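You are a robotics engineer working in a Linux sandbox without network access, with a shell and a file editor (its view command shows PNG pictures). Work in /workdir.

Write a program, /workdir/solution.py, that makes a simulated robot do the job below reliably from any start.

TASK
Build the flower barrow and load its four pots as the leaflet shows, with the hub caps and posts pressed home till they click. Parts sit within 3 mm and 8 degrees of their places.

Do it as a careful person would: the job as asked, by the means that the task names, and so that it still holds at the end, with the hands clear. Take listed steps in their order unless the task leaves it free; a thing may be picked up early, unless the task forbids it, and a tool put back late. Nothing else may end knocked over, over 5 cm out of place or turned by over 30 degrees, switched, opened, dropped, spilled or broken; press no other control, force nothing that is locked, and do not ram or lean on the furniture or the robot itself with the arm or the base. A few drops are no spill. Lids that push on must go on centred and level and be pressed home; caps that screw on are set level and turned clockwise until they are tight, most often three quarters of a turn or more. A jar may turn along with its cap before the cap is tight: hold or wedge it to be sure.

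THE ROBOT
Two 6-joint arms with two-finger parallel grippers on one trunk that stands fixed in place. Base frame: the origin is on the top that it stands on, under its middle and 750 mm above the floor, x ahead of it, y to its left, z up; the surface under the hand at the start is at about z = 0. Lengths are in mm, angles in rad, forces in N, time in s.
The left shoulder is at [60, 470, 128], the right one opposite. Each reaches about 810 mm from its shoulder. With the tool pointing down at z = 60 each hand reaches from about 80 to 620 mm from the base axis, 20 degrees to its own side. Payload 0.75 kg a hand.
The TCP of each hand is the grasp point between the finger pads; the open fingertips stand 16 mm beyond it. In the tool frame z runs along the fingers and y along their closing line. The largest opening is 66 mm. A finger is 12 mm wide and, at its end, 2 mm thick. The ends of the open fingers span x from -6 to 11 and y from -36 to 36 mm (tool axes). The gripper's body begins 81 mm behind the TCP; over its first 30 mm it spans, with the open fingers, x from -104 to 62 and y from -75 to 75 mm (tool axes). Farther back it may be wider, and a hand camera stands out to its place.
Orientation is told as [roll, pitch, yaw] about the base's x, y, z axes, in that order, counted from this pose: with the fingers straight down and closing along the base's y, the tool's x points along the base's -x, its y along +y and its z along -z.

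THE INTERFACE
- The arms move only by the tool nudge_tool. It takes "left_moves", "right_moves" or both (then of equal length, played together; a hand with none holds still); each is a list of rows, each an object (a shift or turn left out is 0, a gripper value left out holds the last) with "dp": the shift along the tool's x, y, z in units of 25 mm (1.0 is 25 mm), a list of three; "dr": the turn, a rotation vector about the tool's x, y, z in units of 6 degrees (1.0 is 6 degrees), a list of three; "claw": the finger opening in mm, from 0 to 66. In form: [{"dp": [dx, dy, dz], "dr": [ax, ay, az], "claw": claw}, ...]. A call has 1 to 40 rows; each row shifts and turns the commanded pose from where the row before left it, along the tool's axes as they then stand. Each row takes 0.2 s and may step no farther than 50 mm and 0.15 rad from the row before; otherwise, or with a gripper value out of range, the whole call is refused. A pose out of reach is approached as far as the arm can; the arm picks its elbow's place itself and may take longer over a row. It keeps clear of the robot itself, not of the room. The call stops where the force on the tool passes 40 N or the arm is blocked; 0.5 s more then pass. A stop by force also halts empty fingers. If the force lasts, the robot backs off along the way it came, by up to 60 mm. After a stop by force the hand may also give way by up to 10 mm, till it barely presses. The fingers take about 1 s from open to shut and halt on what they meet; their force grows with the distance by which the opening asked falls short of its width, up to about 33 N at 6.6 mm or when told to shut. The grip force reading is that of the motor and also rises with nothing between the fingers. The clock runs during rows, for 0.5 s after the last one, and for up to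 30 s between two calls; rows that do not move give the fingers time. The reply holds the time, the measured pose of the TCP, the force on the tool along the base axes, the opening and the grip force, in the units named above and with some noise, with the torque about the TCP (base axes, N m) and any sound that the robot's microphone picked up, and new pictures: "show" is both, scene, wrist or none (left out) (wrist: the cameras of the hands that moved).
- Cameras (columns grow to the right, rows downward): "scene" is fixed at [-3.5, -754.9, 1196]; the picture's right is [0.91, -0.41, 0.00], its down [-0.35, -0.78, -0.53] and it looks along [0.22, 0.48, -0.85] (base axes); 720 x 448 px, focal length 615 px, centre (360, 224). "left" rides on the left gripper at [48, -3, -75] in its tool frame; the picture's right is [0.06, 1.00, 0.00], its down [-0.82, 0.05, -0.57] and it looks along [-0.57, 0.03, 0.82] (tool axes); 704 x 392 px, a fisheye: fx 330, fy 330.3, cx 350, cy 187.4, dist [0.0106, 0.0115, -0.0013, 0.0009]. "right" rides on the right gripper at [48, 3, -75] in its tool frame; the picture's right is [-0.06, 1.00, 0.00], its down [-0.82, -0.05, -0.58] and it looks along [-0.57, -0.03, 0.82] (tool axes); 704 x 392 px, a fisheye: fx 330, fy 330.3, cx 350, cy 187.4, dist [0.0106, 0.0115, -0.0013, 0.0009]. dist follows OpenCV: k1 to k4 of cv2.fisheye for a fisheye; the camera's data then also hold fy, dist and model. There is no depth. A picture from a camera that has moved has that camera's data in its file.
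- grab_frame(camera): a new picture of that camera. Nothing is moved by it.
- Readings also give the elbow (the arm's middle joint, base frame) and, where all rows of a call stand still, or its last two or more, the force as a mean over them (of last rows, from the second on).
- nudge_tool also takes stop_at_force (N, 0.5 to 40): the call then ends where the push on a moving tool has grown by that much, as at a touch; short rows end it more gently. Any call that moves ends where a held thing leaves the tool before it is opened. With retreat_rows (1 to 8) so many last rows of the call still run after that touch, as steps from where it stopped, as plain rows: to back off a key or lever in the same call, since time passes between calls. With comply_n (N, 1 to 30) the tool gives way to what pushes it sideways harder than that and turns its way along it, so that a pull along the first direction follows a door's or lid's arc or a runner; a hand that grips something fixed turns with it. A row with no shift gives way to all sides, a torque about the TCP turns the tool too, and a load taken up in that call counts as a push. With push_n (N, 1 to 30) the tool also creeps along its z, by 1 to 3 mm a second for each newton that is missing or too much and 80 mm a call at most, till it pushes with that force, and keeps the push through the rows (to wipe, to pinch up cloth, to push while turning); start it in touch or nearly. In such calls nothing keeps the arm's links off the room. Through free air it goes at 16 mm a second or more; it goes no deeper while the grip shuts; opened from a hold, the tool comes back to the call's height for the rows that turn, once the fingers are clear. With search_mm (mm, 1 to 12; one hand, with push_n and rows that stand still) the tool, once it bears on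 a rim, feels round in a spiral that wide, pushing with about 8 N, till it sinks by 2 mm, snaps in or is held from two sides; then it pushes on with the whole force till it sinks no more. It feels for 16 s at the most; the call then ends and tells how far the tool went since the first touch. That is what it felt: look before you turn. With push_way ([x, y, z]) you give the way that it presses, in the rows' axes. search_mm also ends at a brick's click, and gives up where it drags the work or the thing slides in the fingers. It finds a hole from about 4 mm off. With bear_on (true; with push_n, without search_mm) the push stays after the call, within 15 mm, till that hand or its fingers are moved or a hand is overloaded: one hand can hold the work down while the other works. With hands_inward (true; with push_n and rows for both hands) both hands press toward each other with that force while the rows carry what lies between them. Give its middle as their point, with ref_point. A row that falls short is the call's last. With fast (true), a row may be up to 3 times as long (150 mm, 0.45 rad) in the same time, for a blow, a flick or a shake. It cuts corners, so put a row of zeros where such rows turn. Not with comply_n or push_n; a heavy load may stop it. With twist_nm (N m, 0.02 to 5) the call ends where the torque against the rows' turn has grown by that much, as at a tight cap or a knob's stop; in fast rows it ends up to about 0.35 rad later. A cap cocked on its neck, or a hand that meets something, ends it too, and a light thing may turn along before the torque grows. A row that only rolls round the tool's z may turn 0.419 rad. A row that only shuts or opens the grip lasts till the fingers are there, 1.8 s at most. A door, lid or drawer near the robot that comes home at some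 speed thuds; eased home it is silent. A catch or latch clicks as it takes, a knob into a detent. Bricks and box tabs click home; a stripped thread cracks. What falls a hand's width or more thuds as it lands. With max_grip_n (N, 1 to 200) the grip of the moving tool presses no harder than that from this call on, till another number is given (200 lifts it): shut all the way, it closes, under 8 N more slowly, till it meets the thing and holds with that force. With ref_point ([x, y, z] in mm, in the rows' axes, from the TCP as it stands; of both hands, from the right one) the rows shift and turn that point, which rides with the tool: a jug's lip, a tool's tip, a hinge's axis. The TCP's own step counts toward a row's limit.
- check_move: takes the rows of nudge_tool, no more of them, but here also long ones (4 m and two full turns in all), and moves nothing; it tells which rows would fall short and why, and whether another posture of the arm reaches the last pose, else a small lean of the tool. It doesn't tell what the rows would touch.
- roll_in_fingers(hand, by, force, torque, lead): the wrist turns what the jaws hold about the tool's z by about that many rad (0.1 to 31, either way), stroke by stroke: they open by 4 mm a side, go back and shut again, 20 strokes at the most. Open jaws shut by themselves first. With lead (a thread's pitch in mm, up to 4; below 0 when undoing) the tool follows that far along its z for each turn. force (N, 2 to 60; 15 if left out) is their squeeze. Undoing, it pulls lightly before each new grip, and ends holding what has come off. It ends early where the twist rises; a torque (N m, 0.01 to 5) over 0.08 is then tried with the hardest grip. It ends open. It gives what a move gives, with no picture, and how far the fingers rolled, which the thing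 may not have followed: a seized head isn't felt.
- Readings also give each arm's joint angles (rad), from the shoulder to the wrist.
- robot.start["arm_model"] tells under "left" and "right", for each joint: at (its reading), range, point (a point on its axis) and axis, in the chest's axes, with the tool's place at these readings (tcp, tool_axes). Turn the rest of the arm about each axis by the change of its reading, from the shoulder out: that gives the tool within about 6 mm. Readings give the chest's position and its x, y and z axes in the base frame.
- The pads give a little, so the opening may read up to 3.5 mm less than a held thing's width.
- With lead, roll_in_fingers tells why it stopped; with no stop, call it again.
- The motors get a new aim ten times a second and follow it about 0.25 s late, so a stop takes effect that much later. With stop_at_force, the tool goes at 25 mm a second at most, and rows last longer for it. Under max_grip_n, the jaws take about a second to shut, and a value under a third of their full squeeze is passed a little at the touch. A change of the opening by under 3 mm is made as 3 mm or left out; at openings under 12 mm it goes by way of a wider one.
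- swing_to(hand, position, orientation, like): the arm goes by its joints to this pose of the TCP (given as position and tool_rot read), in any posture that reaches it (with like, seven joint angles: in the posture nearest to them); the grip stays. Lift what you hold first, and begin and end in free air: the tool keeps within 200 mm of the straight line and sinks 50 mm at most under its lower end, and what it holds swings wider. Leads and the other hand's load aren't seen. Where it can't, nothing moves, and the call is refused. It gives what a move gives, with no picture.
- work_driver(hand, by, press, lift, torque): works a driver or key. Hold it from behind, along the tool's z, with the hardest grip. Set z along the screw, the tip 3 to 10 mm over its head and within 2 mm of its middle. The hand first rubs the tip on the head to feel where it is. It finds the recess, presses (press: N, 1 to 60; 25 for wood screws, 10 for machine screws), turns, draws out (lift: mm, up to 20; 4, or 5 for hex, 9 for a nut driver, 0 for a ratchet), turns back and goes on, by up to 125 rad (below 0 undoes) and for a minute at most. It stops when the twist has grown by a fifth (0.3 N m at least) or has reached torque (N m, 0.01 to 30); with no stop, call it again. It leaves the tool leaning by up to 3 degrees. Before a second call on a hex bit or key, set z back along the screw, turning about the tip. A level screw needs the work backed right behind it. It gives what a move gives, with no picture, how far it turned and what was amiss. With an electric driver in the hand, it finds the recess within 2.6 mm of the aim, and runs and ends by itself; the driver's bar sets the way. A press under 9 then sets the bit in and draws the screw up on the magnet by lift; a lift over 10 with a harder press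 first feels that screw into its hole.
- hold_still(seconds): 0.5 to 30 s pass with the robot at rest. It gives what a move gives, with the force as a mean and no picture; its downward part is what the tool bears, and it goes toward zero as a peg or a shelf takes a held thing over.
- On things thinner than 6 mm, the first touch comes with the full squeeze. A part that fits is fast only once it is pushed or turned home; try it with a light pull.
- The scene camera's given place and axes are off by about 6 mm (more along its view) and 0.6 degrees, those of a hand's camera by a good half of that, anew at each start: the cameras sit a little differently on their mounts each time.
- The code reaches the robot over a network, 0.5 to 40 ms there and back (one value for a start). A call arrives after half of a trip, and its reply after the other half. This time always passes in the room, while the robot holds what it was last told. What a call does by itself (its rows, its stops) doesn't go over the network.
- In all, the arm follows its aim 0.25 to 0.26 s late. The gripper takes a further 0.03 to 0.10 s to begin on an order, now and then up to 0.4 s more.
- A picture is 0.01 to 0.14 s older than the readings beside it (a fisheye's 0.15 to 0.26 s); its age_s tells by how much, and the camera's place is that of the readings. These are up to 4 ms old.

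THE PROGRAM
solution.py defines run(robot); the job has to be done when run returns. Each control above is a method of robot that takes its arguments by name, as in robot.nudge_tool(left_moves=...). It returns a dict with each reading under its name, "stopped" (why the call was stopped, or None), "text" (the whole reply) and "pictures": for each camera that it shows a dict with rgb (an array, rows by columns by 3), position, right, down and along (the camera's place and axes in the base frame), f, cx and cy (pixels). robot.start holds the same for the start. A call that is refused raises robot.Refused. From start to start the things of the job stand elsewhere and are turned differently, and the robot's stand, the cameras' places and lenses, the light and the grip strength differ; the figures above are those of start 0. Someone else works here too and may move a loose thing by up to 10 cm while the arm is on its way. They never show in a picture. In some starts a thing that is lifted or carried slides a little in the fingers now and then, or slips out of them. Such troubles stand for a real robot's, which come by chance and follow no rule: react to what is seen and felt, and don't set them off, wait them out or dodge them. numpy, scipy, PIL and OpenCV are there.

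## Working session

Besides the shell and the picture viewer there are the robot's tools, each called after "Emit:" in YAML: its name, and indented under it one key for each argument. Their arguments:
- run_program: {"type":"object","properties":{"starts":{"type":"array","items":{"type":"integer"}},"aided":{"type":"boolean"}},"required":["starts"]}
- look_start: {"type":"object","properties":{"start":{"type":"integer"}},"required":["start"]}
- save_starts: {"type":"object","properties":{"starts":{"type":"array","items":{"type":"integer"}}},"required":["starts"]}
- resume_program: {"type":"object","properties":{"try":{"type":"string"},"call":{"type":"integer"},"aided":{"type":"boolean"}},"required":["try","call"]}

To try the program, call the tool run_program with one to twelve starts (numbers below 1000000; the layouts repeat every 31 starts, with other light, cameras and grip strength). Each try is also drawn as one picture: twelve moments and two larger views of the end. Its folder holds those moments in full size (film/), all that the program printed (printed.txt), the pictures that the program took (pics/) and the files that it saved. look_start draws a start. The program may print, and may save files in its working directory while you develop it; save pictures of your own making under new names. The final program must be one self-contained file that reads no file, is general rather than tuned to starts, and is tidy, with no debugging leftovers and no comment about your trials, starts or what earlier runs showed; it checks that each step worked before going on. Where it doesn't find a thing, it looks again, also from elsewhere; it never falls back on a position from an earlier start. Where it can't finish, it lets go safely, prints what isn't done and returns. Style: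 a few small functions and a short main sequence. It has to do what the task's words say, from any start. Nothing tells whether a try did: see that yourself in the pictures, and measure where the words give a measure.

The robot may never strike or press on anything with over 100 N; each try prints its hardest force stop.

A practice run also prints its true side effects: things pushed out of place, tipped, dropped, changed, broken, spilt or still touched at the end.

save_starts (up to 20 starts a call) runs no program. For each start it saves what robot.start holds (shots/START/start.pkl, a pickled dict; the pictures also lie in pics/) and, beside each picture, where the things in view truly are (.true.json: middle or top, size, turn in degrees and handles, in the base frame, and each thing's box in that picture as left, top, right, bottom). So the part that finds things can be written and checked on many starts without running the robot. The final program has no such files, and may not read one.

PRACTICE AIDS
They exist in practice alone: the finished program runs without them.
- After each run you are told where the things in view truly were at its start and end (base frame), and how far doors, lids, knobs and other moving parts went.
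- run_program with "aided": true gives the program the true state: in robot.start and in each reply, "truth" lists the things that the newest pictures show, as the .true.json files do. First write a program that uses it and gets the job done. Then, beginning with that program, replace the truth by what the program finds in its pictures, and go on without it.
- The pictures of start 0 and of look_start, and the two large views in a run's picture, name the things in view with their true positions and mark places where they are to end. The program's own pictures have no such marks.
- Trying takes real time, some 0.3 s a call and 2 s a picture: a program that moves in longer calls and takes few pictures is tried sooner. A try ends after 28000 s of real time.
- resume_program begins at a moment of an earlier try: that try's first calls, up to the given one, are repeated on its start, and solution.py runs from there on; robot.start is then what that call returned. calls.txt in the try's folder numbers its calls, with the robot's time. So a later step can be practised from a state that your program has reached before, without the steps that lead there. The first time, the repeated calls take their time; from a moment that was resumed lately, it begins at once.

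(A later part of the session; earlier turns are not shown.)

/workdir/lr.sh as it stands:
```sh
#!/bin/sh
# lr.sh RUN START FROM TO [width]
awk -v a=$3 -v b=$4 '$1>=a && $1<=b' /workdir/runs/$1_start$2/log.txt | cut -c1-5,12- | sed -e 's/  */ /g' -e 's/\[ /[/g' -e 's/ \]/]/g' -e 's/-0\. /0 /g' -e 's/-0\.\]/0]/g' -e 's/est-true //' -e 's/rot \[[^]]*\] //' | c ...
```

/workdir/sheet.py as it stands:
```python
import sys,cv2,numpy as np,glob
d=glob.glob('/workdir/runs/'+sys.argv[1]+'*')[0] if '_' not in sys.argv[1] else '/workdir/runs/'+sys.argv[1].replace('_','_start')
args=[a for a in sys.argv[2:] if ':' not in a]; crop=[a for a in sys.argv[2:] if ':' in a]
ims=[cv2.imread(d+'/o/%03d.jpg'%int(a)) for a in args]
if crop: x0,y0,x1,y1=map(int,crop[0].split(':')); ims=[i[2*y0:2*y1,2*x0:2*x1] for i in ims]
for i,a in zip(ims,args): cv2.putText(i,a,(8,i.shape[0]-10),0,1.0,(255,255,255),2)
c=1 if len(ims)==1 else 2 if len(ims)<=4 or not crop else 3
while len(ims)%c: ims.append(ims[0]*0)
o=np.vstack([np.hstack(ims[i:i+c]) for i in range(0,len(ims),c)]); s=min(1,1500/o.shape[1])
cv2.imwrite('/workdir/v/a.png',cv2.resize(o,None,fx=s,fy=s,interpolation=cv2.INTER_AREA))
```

```bash
cd /workdir; python sheet.py 024_15 100 102 110 111 115 119;  ./lr.sh 024 15 596 644 140 | grep -v -e LOOK | cut -c1-130 | head -40
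```

```text
 596 sight_load post 1 q 1.00 n 42 moved [-0.3 -0.5 0. -1.1 0.1 -0.2] [[1.6 0.7 -7.7] yaw -87.6 tilt 0.9/179]
 596 search body q 0.44 n 116 moved [-0.1 1.3 -1.9 0 0. 0.3] [[0.8 -1. 0.1] yaw 1.0 tilt 0.7/0]
 596 search body q 0.62 n 166 moved [0.3 1.4 -4. 0 -0.1 0.2] [[0.6 -0.9 -1.9] yaw 0.9 tilt 0.6/0]
 596 -> look None offsets [-0.5 0.9 -5.1]
 596 -> peck True offsets [-0.5 0.9 -5.1]
 596 push_home False
 597 PUSH r 18 moved [1. 6.5 -3.1] F [-1.8 -0.3 17.7]
 597 offsets [0 -8. -8.2] mateF [-0.9 -0.7 14.2]
 597 look
 598 sight_load post 1 q 0.98 n 44 moved [-0.9 7.2 0.3 8.8 1.1 0.5] [[1.5 0.1 -9.1] yaw -86.3 tilt 5.5/174]
 598 search body q 0.59 n 131 moved [-0.2 -0.9 2.8 0 0.2 -0.3] [[0.9 0.1 0.9] yaw 0.6 tilt 0.7/0]
 598 search body q 0.59 n 133 moved [-0.1 0. 0.4 0 0. 0] [[1.1 0 1.3] yaw 0.6 tilt 0.8/0]
 598 -> look None offsets [-0.5 0.6 -11.7]
 599 PUSH r 23 moved [-0.7 2.6 -18.4] F [-0.4 3.8 17.2]
 599 offsets [0.5 -1.9 -30.1] mateF [-0.3 -0.9 14.4]
 599 look
 600 sight_load post 1 q 1.00 n 30 moved [-2.1 6.6 0.4 8.1 2.6 -0.3] [[1.6 -6.4 -26.1] yaw -88.0 tilt 13.8/164]
 600 search body q 0.51 n 106 moved [-0.3 -0.3 0 -0.1 0.1 -0.3] [[1.4 1.3 1.2] yaw 0.3 tilt 0.9/0]
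 600 search body q 0.51 n 106 moved [0 -0.1 0. 0 0. 0.] [[1.4 1.3 1.2] yaw 0.3 tilt 0.9/0]
 600 -> look None offsets [-1.6 5.6 -29.4]
 600 TROUBLE the post 1 has missed its seat
 600 back_out
 600 -> back_out None offsets [-1.6 5.6 -29.4]
 600 recover
 601 relax l moved [0.3 0.1 0.2] F [0.1 0. 2.8] 
 602 move l 2 to [174.1 43.7 110.9] err [-0.6 0.4 -2.8] F [0.1 0.5 -2.6] w 0.0 
 603 claw l 66 -> 16.3 F [0.7 -1.1 -0.7]
 604 relax r moved [0. 0.1 0] F [-2.4 -0.1 0.5] 
 605 claw r 0 -> 10.5 F [-2. -1.9 0.]
 606 move r 2 to [385.5 -61.4 87.8] err [0.9 0.3 -1.8] F [3.1 2.8 -1.5] w 10.5 
 607 move r 14 to [246.5 -420. 279.] err [-0.4 0.8 -0.4] F [0.4 0.3 -2.5] w 10.5 
 608 move l 17 to [246.5 420. 279.] err [0.8 -0.2 -1.9] F [2.6 -1.2 0.] w 22.4 
 609 sight_load post 1 q 0.60 n 31 moved [-0.1 -0.6 9.3 -0.4 0.2 -0.1] [[22.3 -0.6 -3.9] yaw -44.4 tilt 73.9/103]
 609 survey body
 610 move l 9 to [347. 183.8 290.9] err [2.6 0.4 -0.6] F [-2. 1. -4.3] w 22.8 
 611 find body
 611 search body q 0.03 n 13 moved [-1.8 -1.8 -0.1 -0.1 -0.1 1.2] [[-88.4 -141.8 -154.8] yaw 109.5 tilt 1.0/95]
 611 detect body q 0.00 [278. -5.7 1.4] on [[-90.6 -142.7 -154.8] yaw 108.3 tilt 0.9/95]
 611 -> LOST [278. -5.7 1.4] [[-90.6 -142.7 -154.8] yaw 108.3 tilt 0.9/95]
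 612 move l 14 to [312.9 51.6 272.1] err [-1.3 -0.7 -4.4] F [-1.1 4.4 -5.8] w 22.8 
```

View /workdir/v/a.png

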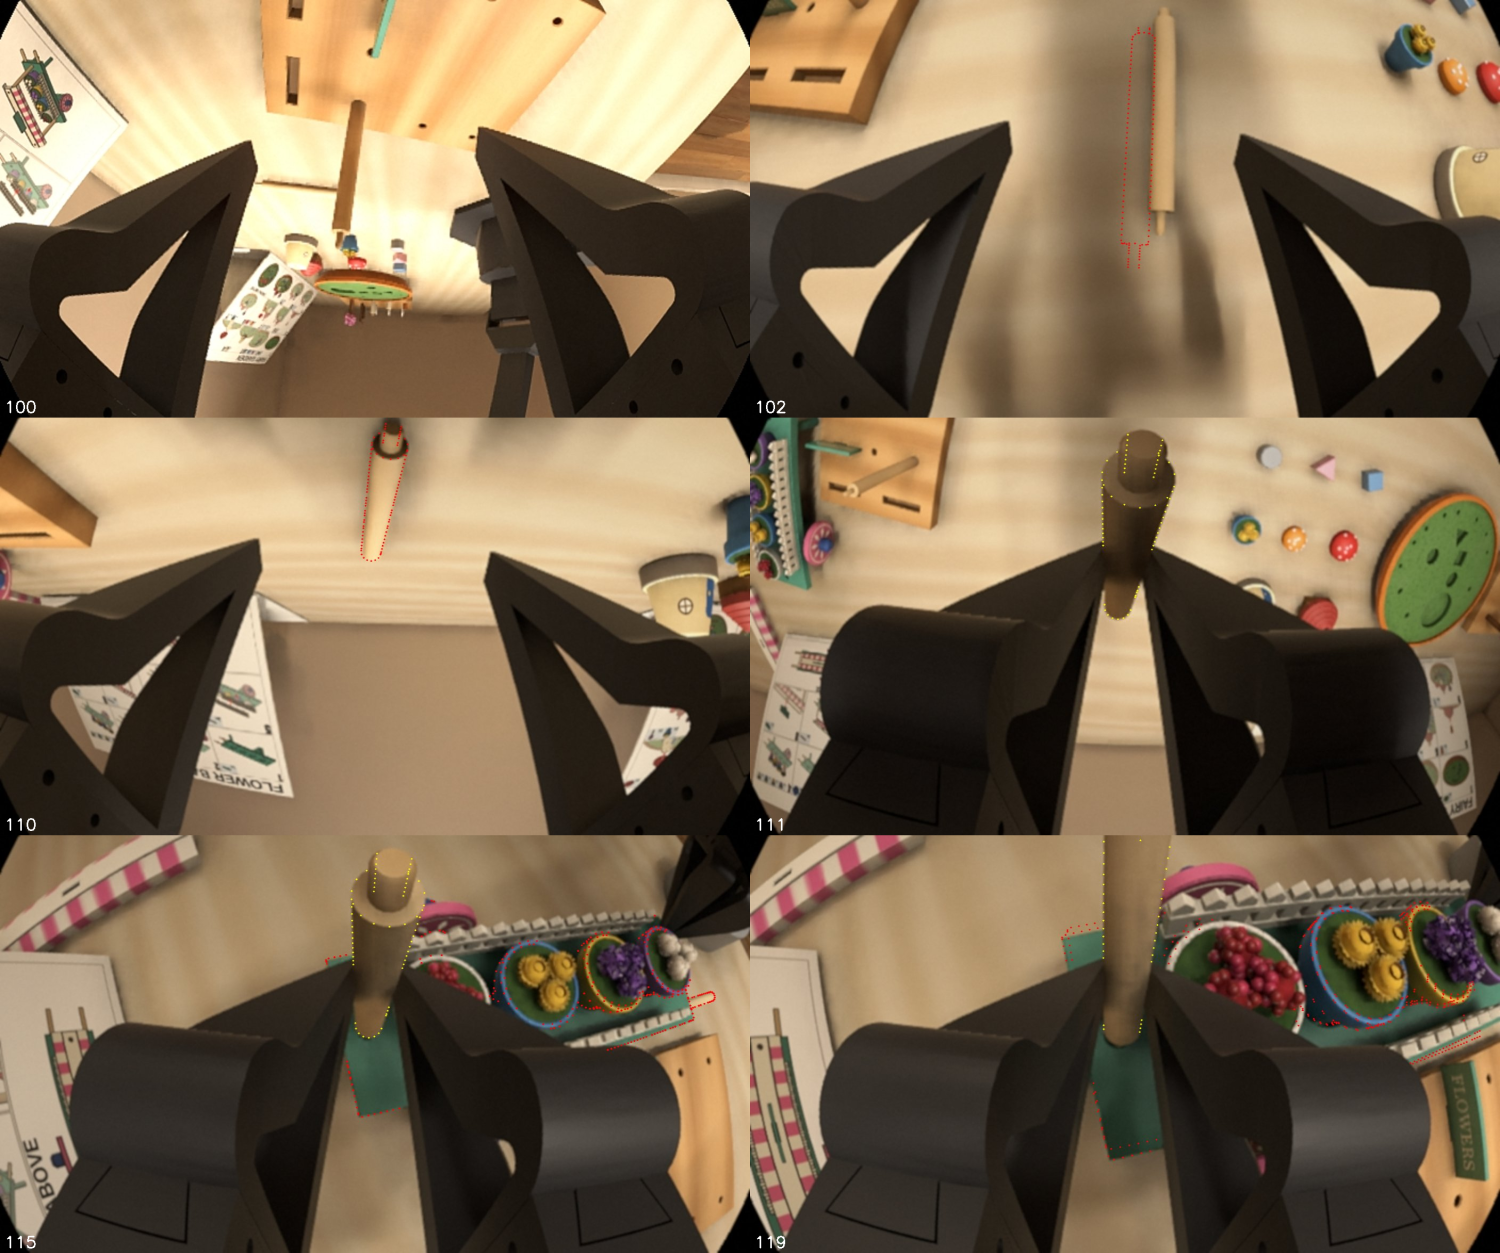

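```bash
cd /workdir; grep -n "LOOK" runs/024_start15/log.txt | awk '$2>=575 && $2<=615' | sed 's/  */ /g' | cut -d' ' -f2,5,6 | tr '\n' ' '; ./lr.sh 024 15 578 586 140 | grep -v LOOK | head -14
```

```text
576 #129 right 578 #130 left 581 #131 left 587 #132 right 591 #133 right 596 #134 right 598 #135 right 600 #136 right 609 #137 right 611 #138 left 613 #139 left 615 #140 left  578 find body
 578 search body q 0.73 n 385 moved [1.3 1.1 -0.6 0.9 -0.6 -0.1] [[-0.2 0.6 1.5] yaw -0.4 tilt 0.4/0]
 578 -> found [275.9 -5.6 1.3] [[-0.2 0.6 1.5] yaw -0.4 tilt 0.4/0]
 578 === JOB post 1 real 1484s cpu 80s
 578 do_job post 1
 579 move l 15 to [246.5 420. 279.] err [0.8 -0.9 -0.4] F [3.5 -1. 2.] w 66.0 
 579 touch left [111.1 -26. 68.6]
 580 move l 17 to [168.5 48.9 134.2] err [0.1 1.6 0.3] F [-0.2 3.4 -0.1] w 66.0 
 581 search body q 0.81 n 146 moved [1.2 1.7 0. -0.8 -0.3 -0.4] [[-1.8 -1.1 1.6] yaw -0.8 tilt 1.1/0]
 582 claw l 0 -> 0.0 F [-0.2 3.1 -1.2]
 583 move l 6 to [180.9 43.7 70.5] err [-0.3 -0.8 0.5] F [0.3 -0.3 1.5] w 0.0 
 584 move l 3 to [180.9 43.7 62.5] err [0.1 0 0.7] F [-1.3 -1.2 1.8] w 0.0 
 585 PUSH l 14 moved [1.6 -2.4 -1.1] F [-2.2 1.4 15.8]
 585 approach
```

```bash
cd /workdir; python sheet.py 024_15 131 132 136 138
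```

```text
(no output)
```

View /workdir/v/a.png

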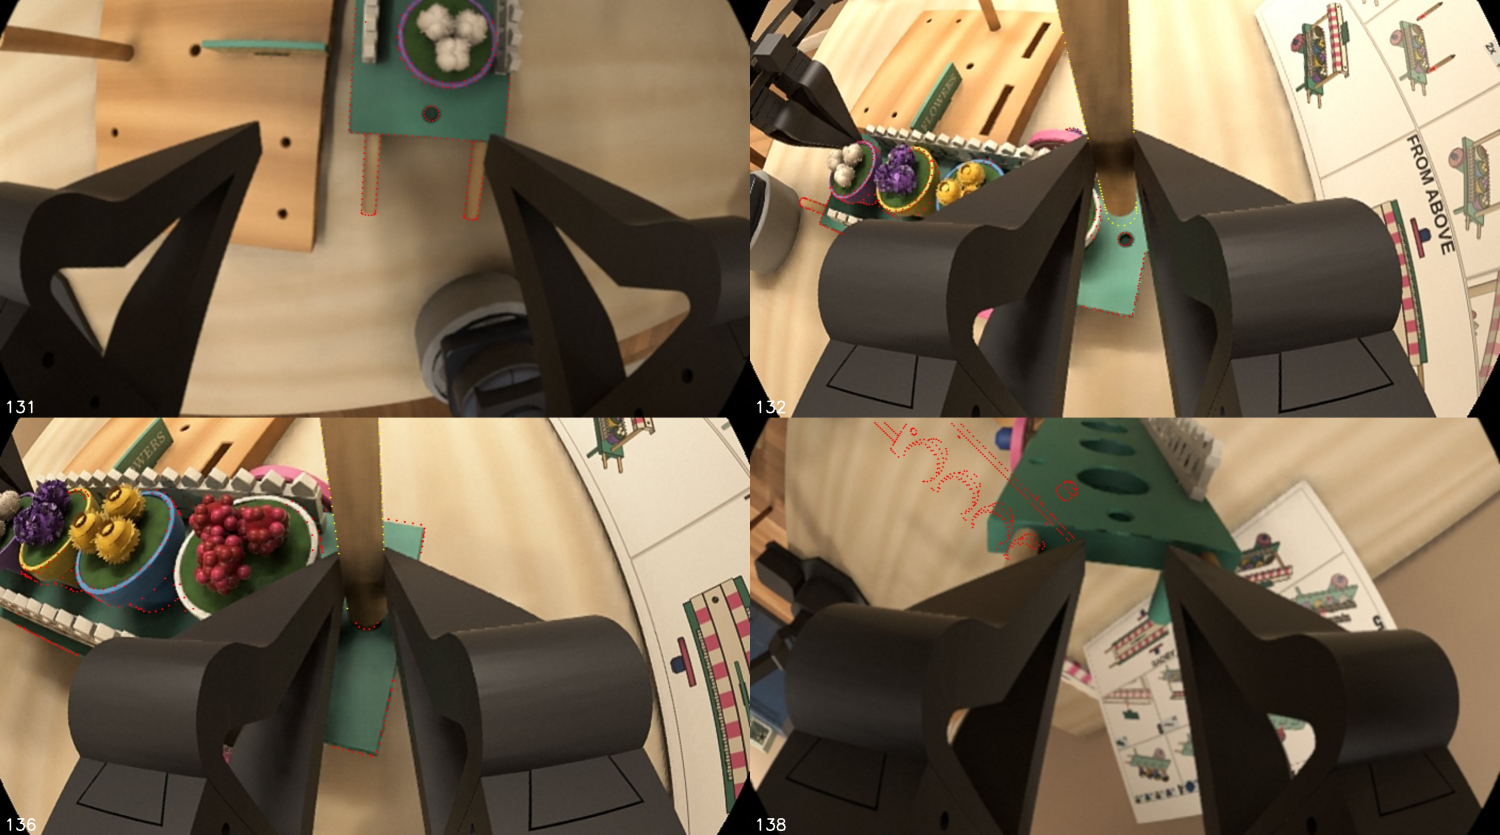

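```bash
cd /workdir; ./lr.sh 024 6 190 300 150 | grep -v -e LOOK -e "^ *[0-9]* move" -e claw -e relax -e " look$" -e "peck$" -e "back_out" | cut -c1-125 | head -90
```

```text
 193 PUSH r 29 moved [0.7 3.4 0.2] F [-1.4 -8.7 31.]
 193 approach
 194 !! stopped in row 23 (left hand): the held thing left the tool; the commanded pose is now the measured one heard: thud|s
 194 TROUBLE the left arm was stopped in row 23 (left hand): the held thing left the tool; the commanded pose is now the meas
 194 recover
 203 survey body,cap 1
 205 find body
 205 search body q 0.92 n 442 moved [0.1 3.7 0. -0.4 0. 0.2] [[-1.7 0. 0.] yaw 0.7 tilt 0.4/0]
 205 -> found [233.2 4.8 0.] [[-1.7 0. 0.] yaw 0.7 tilt 0.4/0]
 205 find cap 1
 205 search cap 1 q 0.00 n 0 moved [0. 0. 0. 0. 0. 0.] [[-10. -46.1 0.] yaw -15.7 tilt 0.0/180]
 205 detect cap 1 q 0.95 [245.8 183.6 -0.4] on [[-3.2 2.6 -0.4] yaw 55.8 tilt 0.1/180]
 205 -> found [245.8 183.6 -0.4] [[-3.2 2.6 -0.4] yaw 55.8 tilt 0.1/180]
 205 === JOB cap 1 real 506s cpu 31s
 205 do_job cap 1
 206 take_hold left cap 1 [0 -6.8 20.8] 18
 208 search cap 1 q 0.62 n 48 moved [1.8 0.1 4.2 0.1 0.3 0] [[-3.6 0.8 3.8] yaw 85.8 tilt 0.3/180]
 216 touch right [-52.5 2.5 69.5]
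 218 search body q 0.79 n 170 moved [-0.8 1.8 0.5 0.2 0.2 0.1] [[-1.5 1.9 0.4] yaw 0.8 tilt 0.2/0]
 223 PUSH r 29 moved [1.3 5.9 0] F [-2.4 -8.4 31.5]
 223 approach
 225 sight_load cap 1 q 0.62 n 33 moved [0.4 6.4 -3.3 -16.3 -0.4 -0.1] [[-1.8 1.2 -7.9] yaw 4.5 tilt 106.0/90]
 225 search body q 0.90 n 194 moved [-2.3 5.7 0.5 -0.3 0.2 -0.9] [[-2.6 1.7 0.4] yaw -0.1 tilt 0.4/0]
 225 -> approach None offsets [0.1 -26.1 10.9]
 229 sight_load cap 1 q 0.71 n 39 moved [0 0.3 0. -0.1 0.1 0.] [[-1.3 2.6 -7.9] yaw 70.8 tilt 90.1/106]
 229 search body q 0.71 n 67 moved [-0.1 0.7 0 -0.1 0. 0.1] [[-2.2 1.5 0.4] yaw 0.0 tilt 0.5/0]
 229 -> look None offsets [0. 0 11.5]
 230 offsets [0.6 -0.3 7.7] mateF [-1.2 -6.1 29.1]
 231 offsets [0.8 -3.2 4.1] mateF [-1.5 -5.1 31.2]
 232 PUSH l 7 moved [-0.8 -1.3 0.2] F [0.6 10.1 6.3]
 232 offsets [0.8 -3.3 2.7] mateF [-1. -5.3 31.2]
 233 sight_load cap 1 q 0.65 n 35 moved [0 -0.5 0 0.7 -0.2 0.] [[-1.4 2.6 -7.9] yaw 70.8 tilt 89.3/107]
 233 search body q 0.88 n 149 moved [0.1 0 -0.1 0 0 -0.1] [[-2.2 1.4 0.3] yaw -0.0 tilt 0.5/0]
 233 -> look None offsets [0.8 -4. 2.5]
 235 -> peck False offsets [-2.7 -1.6 14.9]
 239 sight_load cap 1 q 0.68 n 38 moved [0.1 -0.4 -0.1 -0.7 0. -0.2] [[-1.7 2.1 -7.5] yaw 70.8 tilt 91.4/106]
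 239 search body q 0.84 n 70 moved [-0.4 0.4 0.1 0 0 -0.2] [[-2.3 0.9 0.4] yaw 0.8 tilt 0.5/0]
 239 -> look None offsets [1.7 0.4 11.3]
 244 offsets [-0.3 2.9 9.5] mateF [-0.7 -4.6 31.8]
 245 offsets [-0.1 2. 9.1] mateF [-0.8 -3.7 30.9]
 246 offsets [0.7 2.1 9.2] mateF [-1.4 -3.7 30.1]
 247 PUSH l 7 moved [0.1 -0.3 0.3] F [2.8 8.7 -1.5]
 247 offsets [1. 1.9 9.] mateF [-2.1 -5.6 31.1]
 248 sight_load cap 1 q 0.67 n 41 moved [-0.1 1.5 0.2 -0.7 0.1 0.2] [[-1.4 2.6 -8.3] yaw 70.9 tilt 90.5/107]
 248 search body q 0.83 n 91 moved [0.2 0.4 0.1 0. 0 -0.1] [[-2. 1.1 0.6] yaw 0.7 tilt 0.5/0]
 248 -> look None offsets [0.8 3.4 8.7]
 250 -> peck False offsets [-1.9 5.8 14.1]
 254 sight_load cap 1 q 0.64 n 37 moved [0.1 -0.3 -0.1 0.8 0 -0.1] [[-1.6 2.8 -8.] yaw 69.8 tilt 89.7/107]
 254 search body q 0.68 n 51 moved [0.2 0.4 0.4 -0.1 0 -0.1] [[-1.7 1.4 1.] yaw 0.6 tilt 0.6/0]
 254 -> look None offsets [-0.2 0.5 12.7]
 257 offsets [0.7 1.6 8.3] mateF [-1.5 -6. 29.9]
 258 offsets [1.3 -0.6 6.4] mateF [-2.8 -4.9 29.2]
 259 offsets [1.8 -2.2 3.6] mateF [-1.5 -5.7 29.8]
 260 PUSH l 7 moved [-0.4 -2.9 1.8] F [2.6 10.7 -2.5]
 260 offsets [3.1 -3.8 1.1] mateF [-1.2 -6. 30.9]
 261 sight_load cap 1 q 0.65 n 33 moved [0.3 0.4 0.3 2.8 0.2 -0.4] [[-0.4 3. -8.4] yaw 70.7 tilt 87.2/107]
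 261 search body q 0.79 n 141 moved [-0.5 -0.2 -0.2 0. 0 -0.2] [[-2.2 1.4 0.8] yaw 0.5 tilt 0.5/0]
 261 -> look None offsets [4. -3.8 1.3]
 262 -> peck False offsets [5.9 -13.4 1.4]
 266 sight_load cap 1 q 0.58 n 30 moved [-0.2 0.3 0.1 0.4 0.1 0.2] [[-1.2 1.9 -9.3] yaw 61.9 tilt 91.2/103]
 266 search body q 0.89 n 158 moved [0.1 0.6 -0.1 0 0 0] [[-1.8 1.9 0.7] yaw 0.5 tilt 0.6/0]
 266 -> look None offsets [2.7 -6.7 6.8]
 269 offsets [-1. -3.7 0.8] mateF [-1.6 -6. 31.4]
 270 PUSH l 7 moved [0.6 -0.7 0.5] F [4. 11.4 -1.8]
 270 offsets [-0.1 -4.1 0.6] mateF [-2.3 -7.2 31.]
 271 sight_load cap 1 q 0.65 n 28 moved [-0.1 -0.4 0. 1.1 0.4 0.2] [[-0.6 2.9 -8.] yaw 62.0 tilt 89.7/104]
 271 search body q 0.83 n 151 moved [0.1 -0.1 0.2 0 0 -0.1] [[-1.8 0.8 0.9] yaw 0.4 tilt 0.6/0]
 271 -> look None offsets [0 -4.6 0.5]
 273 -> peck False offsets [1.4 2.6 29.7]
 273 approach
 275 sight_load cap 1 q 0.65 n 40 moved [0.1 0.4 0.4 2.5 -0.7 0] [[-1.4 3.2 -8.7] yaw 60.2 tilt 86.1/105]
 275 search body q 0.77 n 55 moved [-0.3 0. 1.3 -0.8 0.1 0] [[-2. 1.1 1.2] yaw 0.4 tilt 0.8/0]
 275 -> approach None offsets [-5.1 -22.6 21.9]
 279 sight_load cap 1 q 0.72 n 42 moved [0 0.5 -0.1 0.1 0.1 0.] [[-1.3 2.1 -8.9] yaw 53.9 tilt 90.9/100]
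 279 search body q 0.82 n 70 moved [-0.2 0.4 0.1 0 0 -0.2] [[-2. 1.4 1.4] yaw 0.2 tilt 0.9/0]
 279 -> look None offsets [-0.5 1.1 12.6]
 284 offsets [-0.2 -3.1 1.7] mateF [-0.7 -3.4 30.4]
 285 PUSH l 7 moved [0.3 -2.4 0.9] F [4.6 10.9 2.2]
 285 offsets [1.5 -3.9 -0.1] mateF [-1.2 -6.4 30.4]
 286 sight_load cap 1 q 0.70 n 33 moved [0. 0.3 0 -0.2 0.3 0] [[-1.2 2. -9.1] yaw 55.8 tilt 91.2/100]
 286 search body q 0.86 n 166 moved [0 -0.4 -0.2 0. 0 -0.1] [[-2.3 1.1 1.1] yaw 0.1 tilt 0.9/0]
 286 -> look None offsets [1.9 -3.9 0.1]
 288 -> peck False offsets [4.6 -2.8 17.5]
 292 sight_load cap 1 q 0.66 n 39 moved [0.1 0.3 0. 0.5 0.1 -0.1] [[-0.9 2. -10.] yaw 54.0 tilt 90.2/101]
 292 search body q 0.79 n 70 moved [0. 0.7 -0.2 -0.1 0 0.] [[-1.9 1.7 1.] yaw 0.1 tilt 0.9/0]
 292 -> look None offsets [-0.2 0.7 12.4]
 296 offsets [0.6 -2. 3.3] mateF [-1.2 -3.7 28.6]
 297 PUSH l 7 moved [-0.1 -0.6 0.3] F [4.9 7.8 2.5]
 297 offsets [0.9 -2.2 2.8] mateF [-1.2 -4.5 31.1]
 298 sight_load cap 1 q 0.71 n 44 moved [0. -0.7 0. -0.6 -0.3 0] [[-1.3 2.1 -9.2] yaw 52.7 tilt 91.5/100]
```

```bash
cd /workdir; ./lr.sh 024 12 118 366 150 | grep -e JOB -e TROUBLE -e "-> peck" -e take_hold -e PUSH -e "!! st" -e "-> home" -e "search wheel" -e "detect" -e "sight_load" -e make_room -e set_down -e shed | cut -c1-125 | head -80
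```

```text
 126 PUSH l 18 moved [1.6 -3.8 0.] F [-3.1 6.2 19.1]
 129 sight_load wheel 1 q 0.79 n 82 moved [0.9 0.4 -0.3 -0.8 0.6 -0.7] [[0.6 -4.5 -1.] yaw -0.9 tilt 90.8/90]
 133 sight_load wheel 1 q 0.89 n 78 moved [0 -0.1 0.3 0.7 -0.2 0.] [[1. -5.2 -0.2] yaw -2.5 tilt 89.2/89]
 136 sight_load wheel 1 q 0.83 n 77 moved [-0.1 -0.2 0 0. -0.1 0] [[0.8 -4.4 -0.3] yaw 1.5 tilt 91.5/91]
 138 -> peck False offsets [0.1 -3.2 20.5]
 142 sight_load wheel 1 q 0.85 n 77 moved [0. 0.1 0. 0 0.1 0.] [[1. -4.5 -0.8] yaw 0.2 tilt 90.5/90]
 146 sight_load wheel 1 q 0.84 n 76 moved [0 0 0 0. -0.1 0.] [[1.4 -5.1 -0.2] yaw 1.0 tilt 91.5/91]
 146 -> peck True offsets [0.3 -2.8 8.3]
 147 PUSH r 4 moved [-4.2 19.8 11.2] F [-2.2 -10.1 -0.8]
 148 sight_load wheel 1 q 0.87 n 76 moved [0.2 0 0. 0.1 0.1 -0.2] [[1.3 -5.1 -0.2] yaw 0.6 tilt 91.6/91]
 158 search wheel 1 q 0.70 n 56 moved [0.9 1.3 0.9 -1.1 0.2 0] [[3.5 -4.2 12.6] yaw -0.5 tilt 92.5/90]
 160 search wheel 1 q 0.59 n 127 moved [0.9 9.4 0.9 0.6 0.5 -0.1] [[4.4 -6.1 3.6] yaw -1.3 tilt 91.2/90]
 162 search wheel 1 q 0.86 n 180 moved [0.2 4.1 -1.5 -0.1 -0.2 0.2] [[3.5 -4.1 -0.3] yaw -1.2 tilt 91.3/90]
 162 -> home False offsets [0.8 0.8 -12.]
 162 TROUBLE the wheel 1 isn't home
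 172 search wheel 1 q 0.66 n 57 moved [-0.1 -0.1 -0.4 0 -0.6 0.] [[2.3 -0.7 0.8] yaw 0.1 tilt 91.3/90]
 172 detect wheel 1 q 0.32 [297.2 -47.7 31.7] on body [[5.2 -9.7 2.7] yaw -0.4 tilt 89.1/90]
 174 detect wheel 1 q 0.42 [295.8 -44.2 29.8] on body [[3.8 -6.2 0.8] yaw 0.2 tilt 96.5/90]
 176 search wheel 1 q 0.40 n 14 moved [0.5 2.5 -3.1 3. -0.5 0] [[2.3 -3.2 -1.3] yaw 0.7 tilt 93.5/90]
 176 detect wheel 1 q 0.45 [294.8 -55.6 3.9] on [[2.8 -17.6 -25.1] yaw 30.0 tilt 0.0/90]
 178 detect wheel 1 q 0.51 [295.1 -44. 29.9] on body [[3.1 -6. 0.9] yaw -0.8 tilt 94.9/90]
 178 === JOB wheel 1 real 501s cpu 36s
 180 search wheel 1 q 0.40 n 70 moved [-0.8 0.7 -1.3 -5.1 -2.8 0.1] [[3.3 -7.6 -0.4] yaw 1.4 tilt 100.1/90]
 182 search wheel 1 q 0.71 n 130 moved [-0.5 0.7 -5.1 2. -1.2 0.] [[2.9 -6.2 -1.1] yaw -0.6 tilt 92.5/90]
 184 search wheel 1 q 0.80 n 138 moved [0 1.2 -0.4 1.3 0. 0] [[3. -5.2 -1.7] yaw -0.6 tilt 91.2/90]
 184 -> home False offsets [0.8 2. -12.8]
 185 take_hold right wheel 1 [-3.1 -5.3 13.3] 58
 187 search wheel 1 q 0.72 n 114 moved [0.8 -0.6 0.3 0.1 0.1 0.] [[1.4 -4.6 -1.7] yaw -0.6 tilt 91.4/90]
 198 PUSH l 18 moved [-0.1 -0.2 0.1] F [-3.6 5.8 19.4]
 199 PUSH r 7 moved [0.1 0.4 0] F [1.7 -9. 1.9]
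 200 sight_load wheel 1 q 0.68 n 137 moved [0 -0.7 0.7 1. 0 0.2] [[1.7 -6.1 -1.2] yaw -2.3 tilt 90.1/90]
 210 search wheel 1 q 0.78 n 152 moved [-0.8 0.4 -0.8 -0.2 0 0.] [[2.3 -4.9 -0.6] yaw -1.6 tilt 90.4/90]
 212 search wheel 1 q 0.81 n 151 moved [-0.3 0.9 -0.6 -0.2 -0.4 0.] [[2.7 -5.8 -2.] yaw -1.4 tilt 90.4/90]
 214 search wheel 1 q 0.78 n 163 moved [-0.3 0.3 -0.2 0.3 0. 0.] [[2.7 -6.9 -2.6] yaw -1.4 tilt 90.0/90]
 214 -> home False offsets [0.3 1.7 -12.3]
 214 TROUBLE the wheel 1 isn't home
 225 search wheel 1 q 0.62 n 18 moved [-0.1 0.1 0 0 -0.4 0] [[2.6 1.9 -0.8] yaw -0.8 tilt 90.0/90]
 225 detect wheel 1 q 0.00 [294.5 -35.2 28.3] on body [[2.5 1.8 -0.7] yaw -1.2 tilt 90.0/90]
 228 search wheel 1 q 0.78 n 60 moved [0.8 1. 1.1 -0.5 -1.2 0.] [[2. 0.6 -1.7] yaw 0.0 tilt 90.5/90]
 228 === JOB wheel 1 real 592s cpu 41s
 230 search wheel 1 q 0.82 n 168 moved [0 -1.2 -0.7 0.8 1.1 0] [[2.5 -3.6 -0.8] yaw -1.1 tilt 90.3/90]
 232 search wheel 1 q 0.92 n 203 moved [-0.3 -0.3 -0.2 -0.4 0.2 0.] [[3.6 -4.2 -0.4] yaw -1.4 tilt 90.5/90]
 234 search wheel 1 q 0.84 n 165 moved [-0.1 0.3 0.1 0 0.1 0.] [[3.1 -3.5 -0.3] yaw -1.3 tilt 90.6/90]
 234 -> home False offsets [0.7 1.4 -12.]
 235 take_hold right wheel 1 [-2.7 -4.6 13.8] 58
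 238 search wheel 1 q 0.79 n 154 moved [0.7 -0.1 0.2 0 0.2 0.] [[1.9 -4.9 -1.8] yaw -1.5 tilt 90.4/90]
 247 PUSH l 18 moved [0. -0.2 0] F [-3.3 6.6 19.6]
 248 PUSH r 7 moved [0. 0.2 0.] F [1.4 -9. 2.4]
 249 sight_load wheel 1 q 0.65 n 137 moved [-0.3 0.2 0 0.8 0.8 0.4] [[0.8 -5.2 -2.3] yaw -2.1 tilt 89.5/90]
 259 search wheel 1 q 0.81 n 166 moved [5.9 -1.9 0.5 -0.8 -0.3 0] [[2. -5.3 -0.6] yaw -0.7 tilt 90.6/90]
 261 search wheel 1 q 0.80 n 172 moved [0.1 0.8 -0.3 -0.1 -0.5 0.] [[2. -7.2 -1.7] yaw -0.3 tilt 90.4/90]
 263 search wheel 1 q 0.78 n 155 moved [-0.2 0.6 -0.4 0.3 0.1 0] [[2. -6.7 -2.6] yaw -0.4 tilt 90.1/90]
 263 -> home False offsets [5.9 1.9 -12.7]
 263 TROUBLE the wheel 1 isn't home
 273 detect body q 0.81 [231. -12.4 0.4] on [[3.2 -2.4 0.4] yaw -0.7 tilt 0.2/0]
 273 search wheel 1 q 0.00 n 0 moved [0. 0. 0. 0. 0. 0] [[-116.3 53.8 -0.7] yaw 0.1 tilt 90.9/90]
 273 detect wheel 1 q 0.82 [291.2 -40.1 28.7] on [[3.2 -2.1 -0.3] yaw 1.4 tilt 90.4/90]
 275 detect wheel 1 q 0.47 [334. 243.9 36.6] on block [[13. -93.1 -0.4] yaw -1.0 tilt 91.0/90]
 277 search wheel 1 q 0.00 n 0 moved [0. 0. 0. 0. 0. 0] [[13. -93.1 -0.4] yaw -1.0 tilt 91.0/90]
 277 detect wheel 1 q 0.98 [289.3 -41.2 28.8] on [[1.3 -3.2 -0.2] yaw -0.5 tilt 89.6/90]
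 279 detect wheel 1 q 0.34 [282.7 -25. 3.8] on [[-5.3 13. -25.2] yaw 87.9 tilt 0.4/90]
 282 search wheel 1 q 0.00 n 0 moved [0. 0. 0. 0. 0 0.] [[-5.3 13. -25.2] yaw 87.9 tilt 0.4/90]
 282 detect wheel 1 q 0.60 [288.1 -39. 29.] on [[0.1 -1. 0.] yaw -2.7 tilt 89.9/90]
 284 detect wheel 1 q 0.40 [270.7 -21.5 4.5] on [[-17.3 16.5 -24.5] yaw -79.1 tilt 0.1/90]
 286 search wheel 1 q 0.49 n 38 moved [-1.5 2.1 0.2 -0.1 0.1 0] [[-16.1 18.8 -24.4] yaw -79.1 tilt 0.3/90]
 286 detect wheel 1 q 0.56 [279. -22.5 4.4] on [[-9. 15.5 -24.6] yaw 33.6 tilt 0.4/90]
 288 detect wheel 1 q 0.40 [331.5 243.9 36.8] on block [[10.5 -93.1 -0.2] yaw -2.3 tilt 91.7/90]
 290 search wheel 1 q 0.00 n 0 moved [0. 0. 0. 0. 0 0.] [[10.5 -93.1 -0.2] yaw -2.3 tilt 91.7/90]
 290 detect wheel 1 q 0.45 [286.3 -19.3 4.] on [[-1.7 18.7 -25.] yaw -11.3 tilt 0.1/90]
 292 detect wheel 1 q 0.26 [284.9 -23.3 4.5] on [[-3.1 14.7 -24.5] yaw -16.2 tilt 0.3/90]
 294 search wheel 1 q 0.00 n 0 moved [0. 0. 0. 0. 0. 0.] [[-3.1 14.7 -24.5] yaw -16.2 tilt 0.3/90]
 294 detect wheel 1 q 0.00 [284.9 -23.3 4.5] on [[-3.1 14.7 -24.5] yaw -16.2 tilt 0.3/90]
 296 search wheel 1 q 0.00 n 0 moved [0. 0. 0. 0. 0 0.] [[-3.1 14.7 -24.5] yaw -16.2 tilt 0.3/90]
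 296 detect wheel 1 q 0.00 [284.9 -23.3 4.5] on [[-3.1 14.7 -24.5] yaw -16.2 tilt 0.3/90]
 298 search wheel 1 q 0.00 n 0 moved [0. 0. 0. 0. 0. 0.] [[-3.1 14.7 -24.5] yaw -16.2 tilt 0.3/90]
 298 detect wheel 1 q 0.00 [284.9 -23.3 4.5] on [[-3.1 14.7 -24.5] yaw -16.2 tilt 0.3/90]
 300 search wheel 1 q 0.00 n 0 moved [0. 0. 0. 0. 0 0.] [[-3.1 14.7 -24.5] yaw -16.2 tilt 0.3/90]
 300 detect wheel 1 q 0.00 [284.9 -23.3 4.5] on [[-3.1 14.7 -24.5] yaw -16.2 tilt 0.3/90]
 302 search wheel 1 q 0.60 n 18 moved [-10.2 5.8 0. 0.2 0 0.] [[-13.3 20.5 -24.6] yaw -16.2 tilt 0.3/90]
 302 detect wheel 1 q 0.56 [291.6 -38.7 29.1] on [[3.6 -0.7 0.1] yaw -2.3 tilt 89.5/90]
```

```bash
cd /workdir; ls; wc -l src/*.py; cat build.sh; cat solution.py
```

```text
build.sh
crop.py
dev
lg.py
lr.sh
lv.sh
mm.py
mont.py
pics
runs
sheet.py
shots
solution.py
src
src_012
src_019
src_022
src_023
src_023b
src_v1
start0
sv.py
tab.py
v
   106 src/a_geometry.py
   223 src/b_shapes.py
   144 src/c_vision.py
   244 src/d_arm.py
   281 src/e_things.py
   174 src/fa_seeing.py
   197 src/fb_finding.py
   337 src/g_skills.py
   279 src/h_plans.py
   128 src/i_main.py
  2113 total
cd /workdir; cat src/[a-z]*_*.py > dev/barrow.py
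import sys; sys.path.insert(0,'/workdir/dev')
import wrap, barrow as B
def run(robot): wrap.guarded(robot, lambda r: wrap.build_on(B.Cell(r)), 3000, 1400)
```

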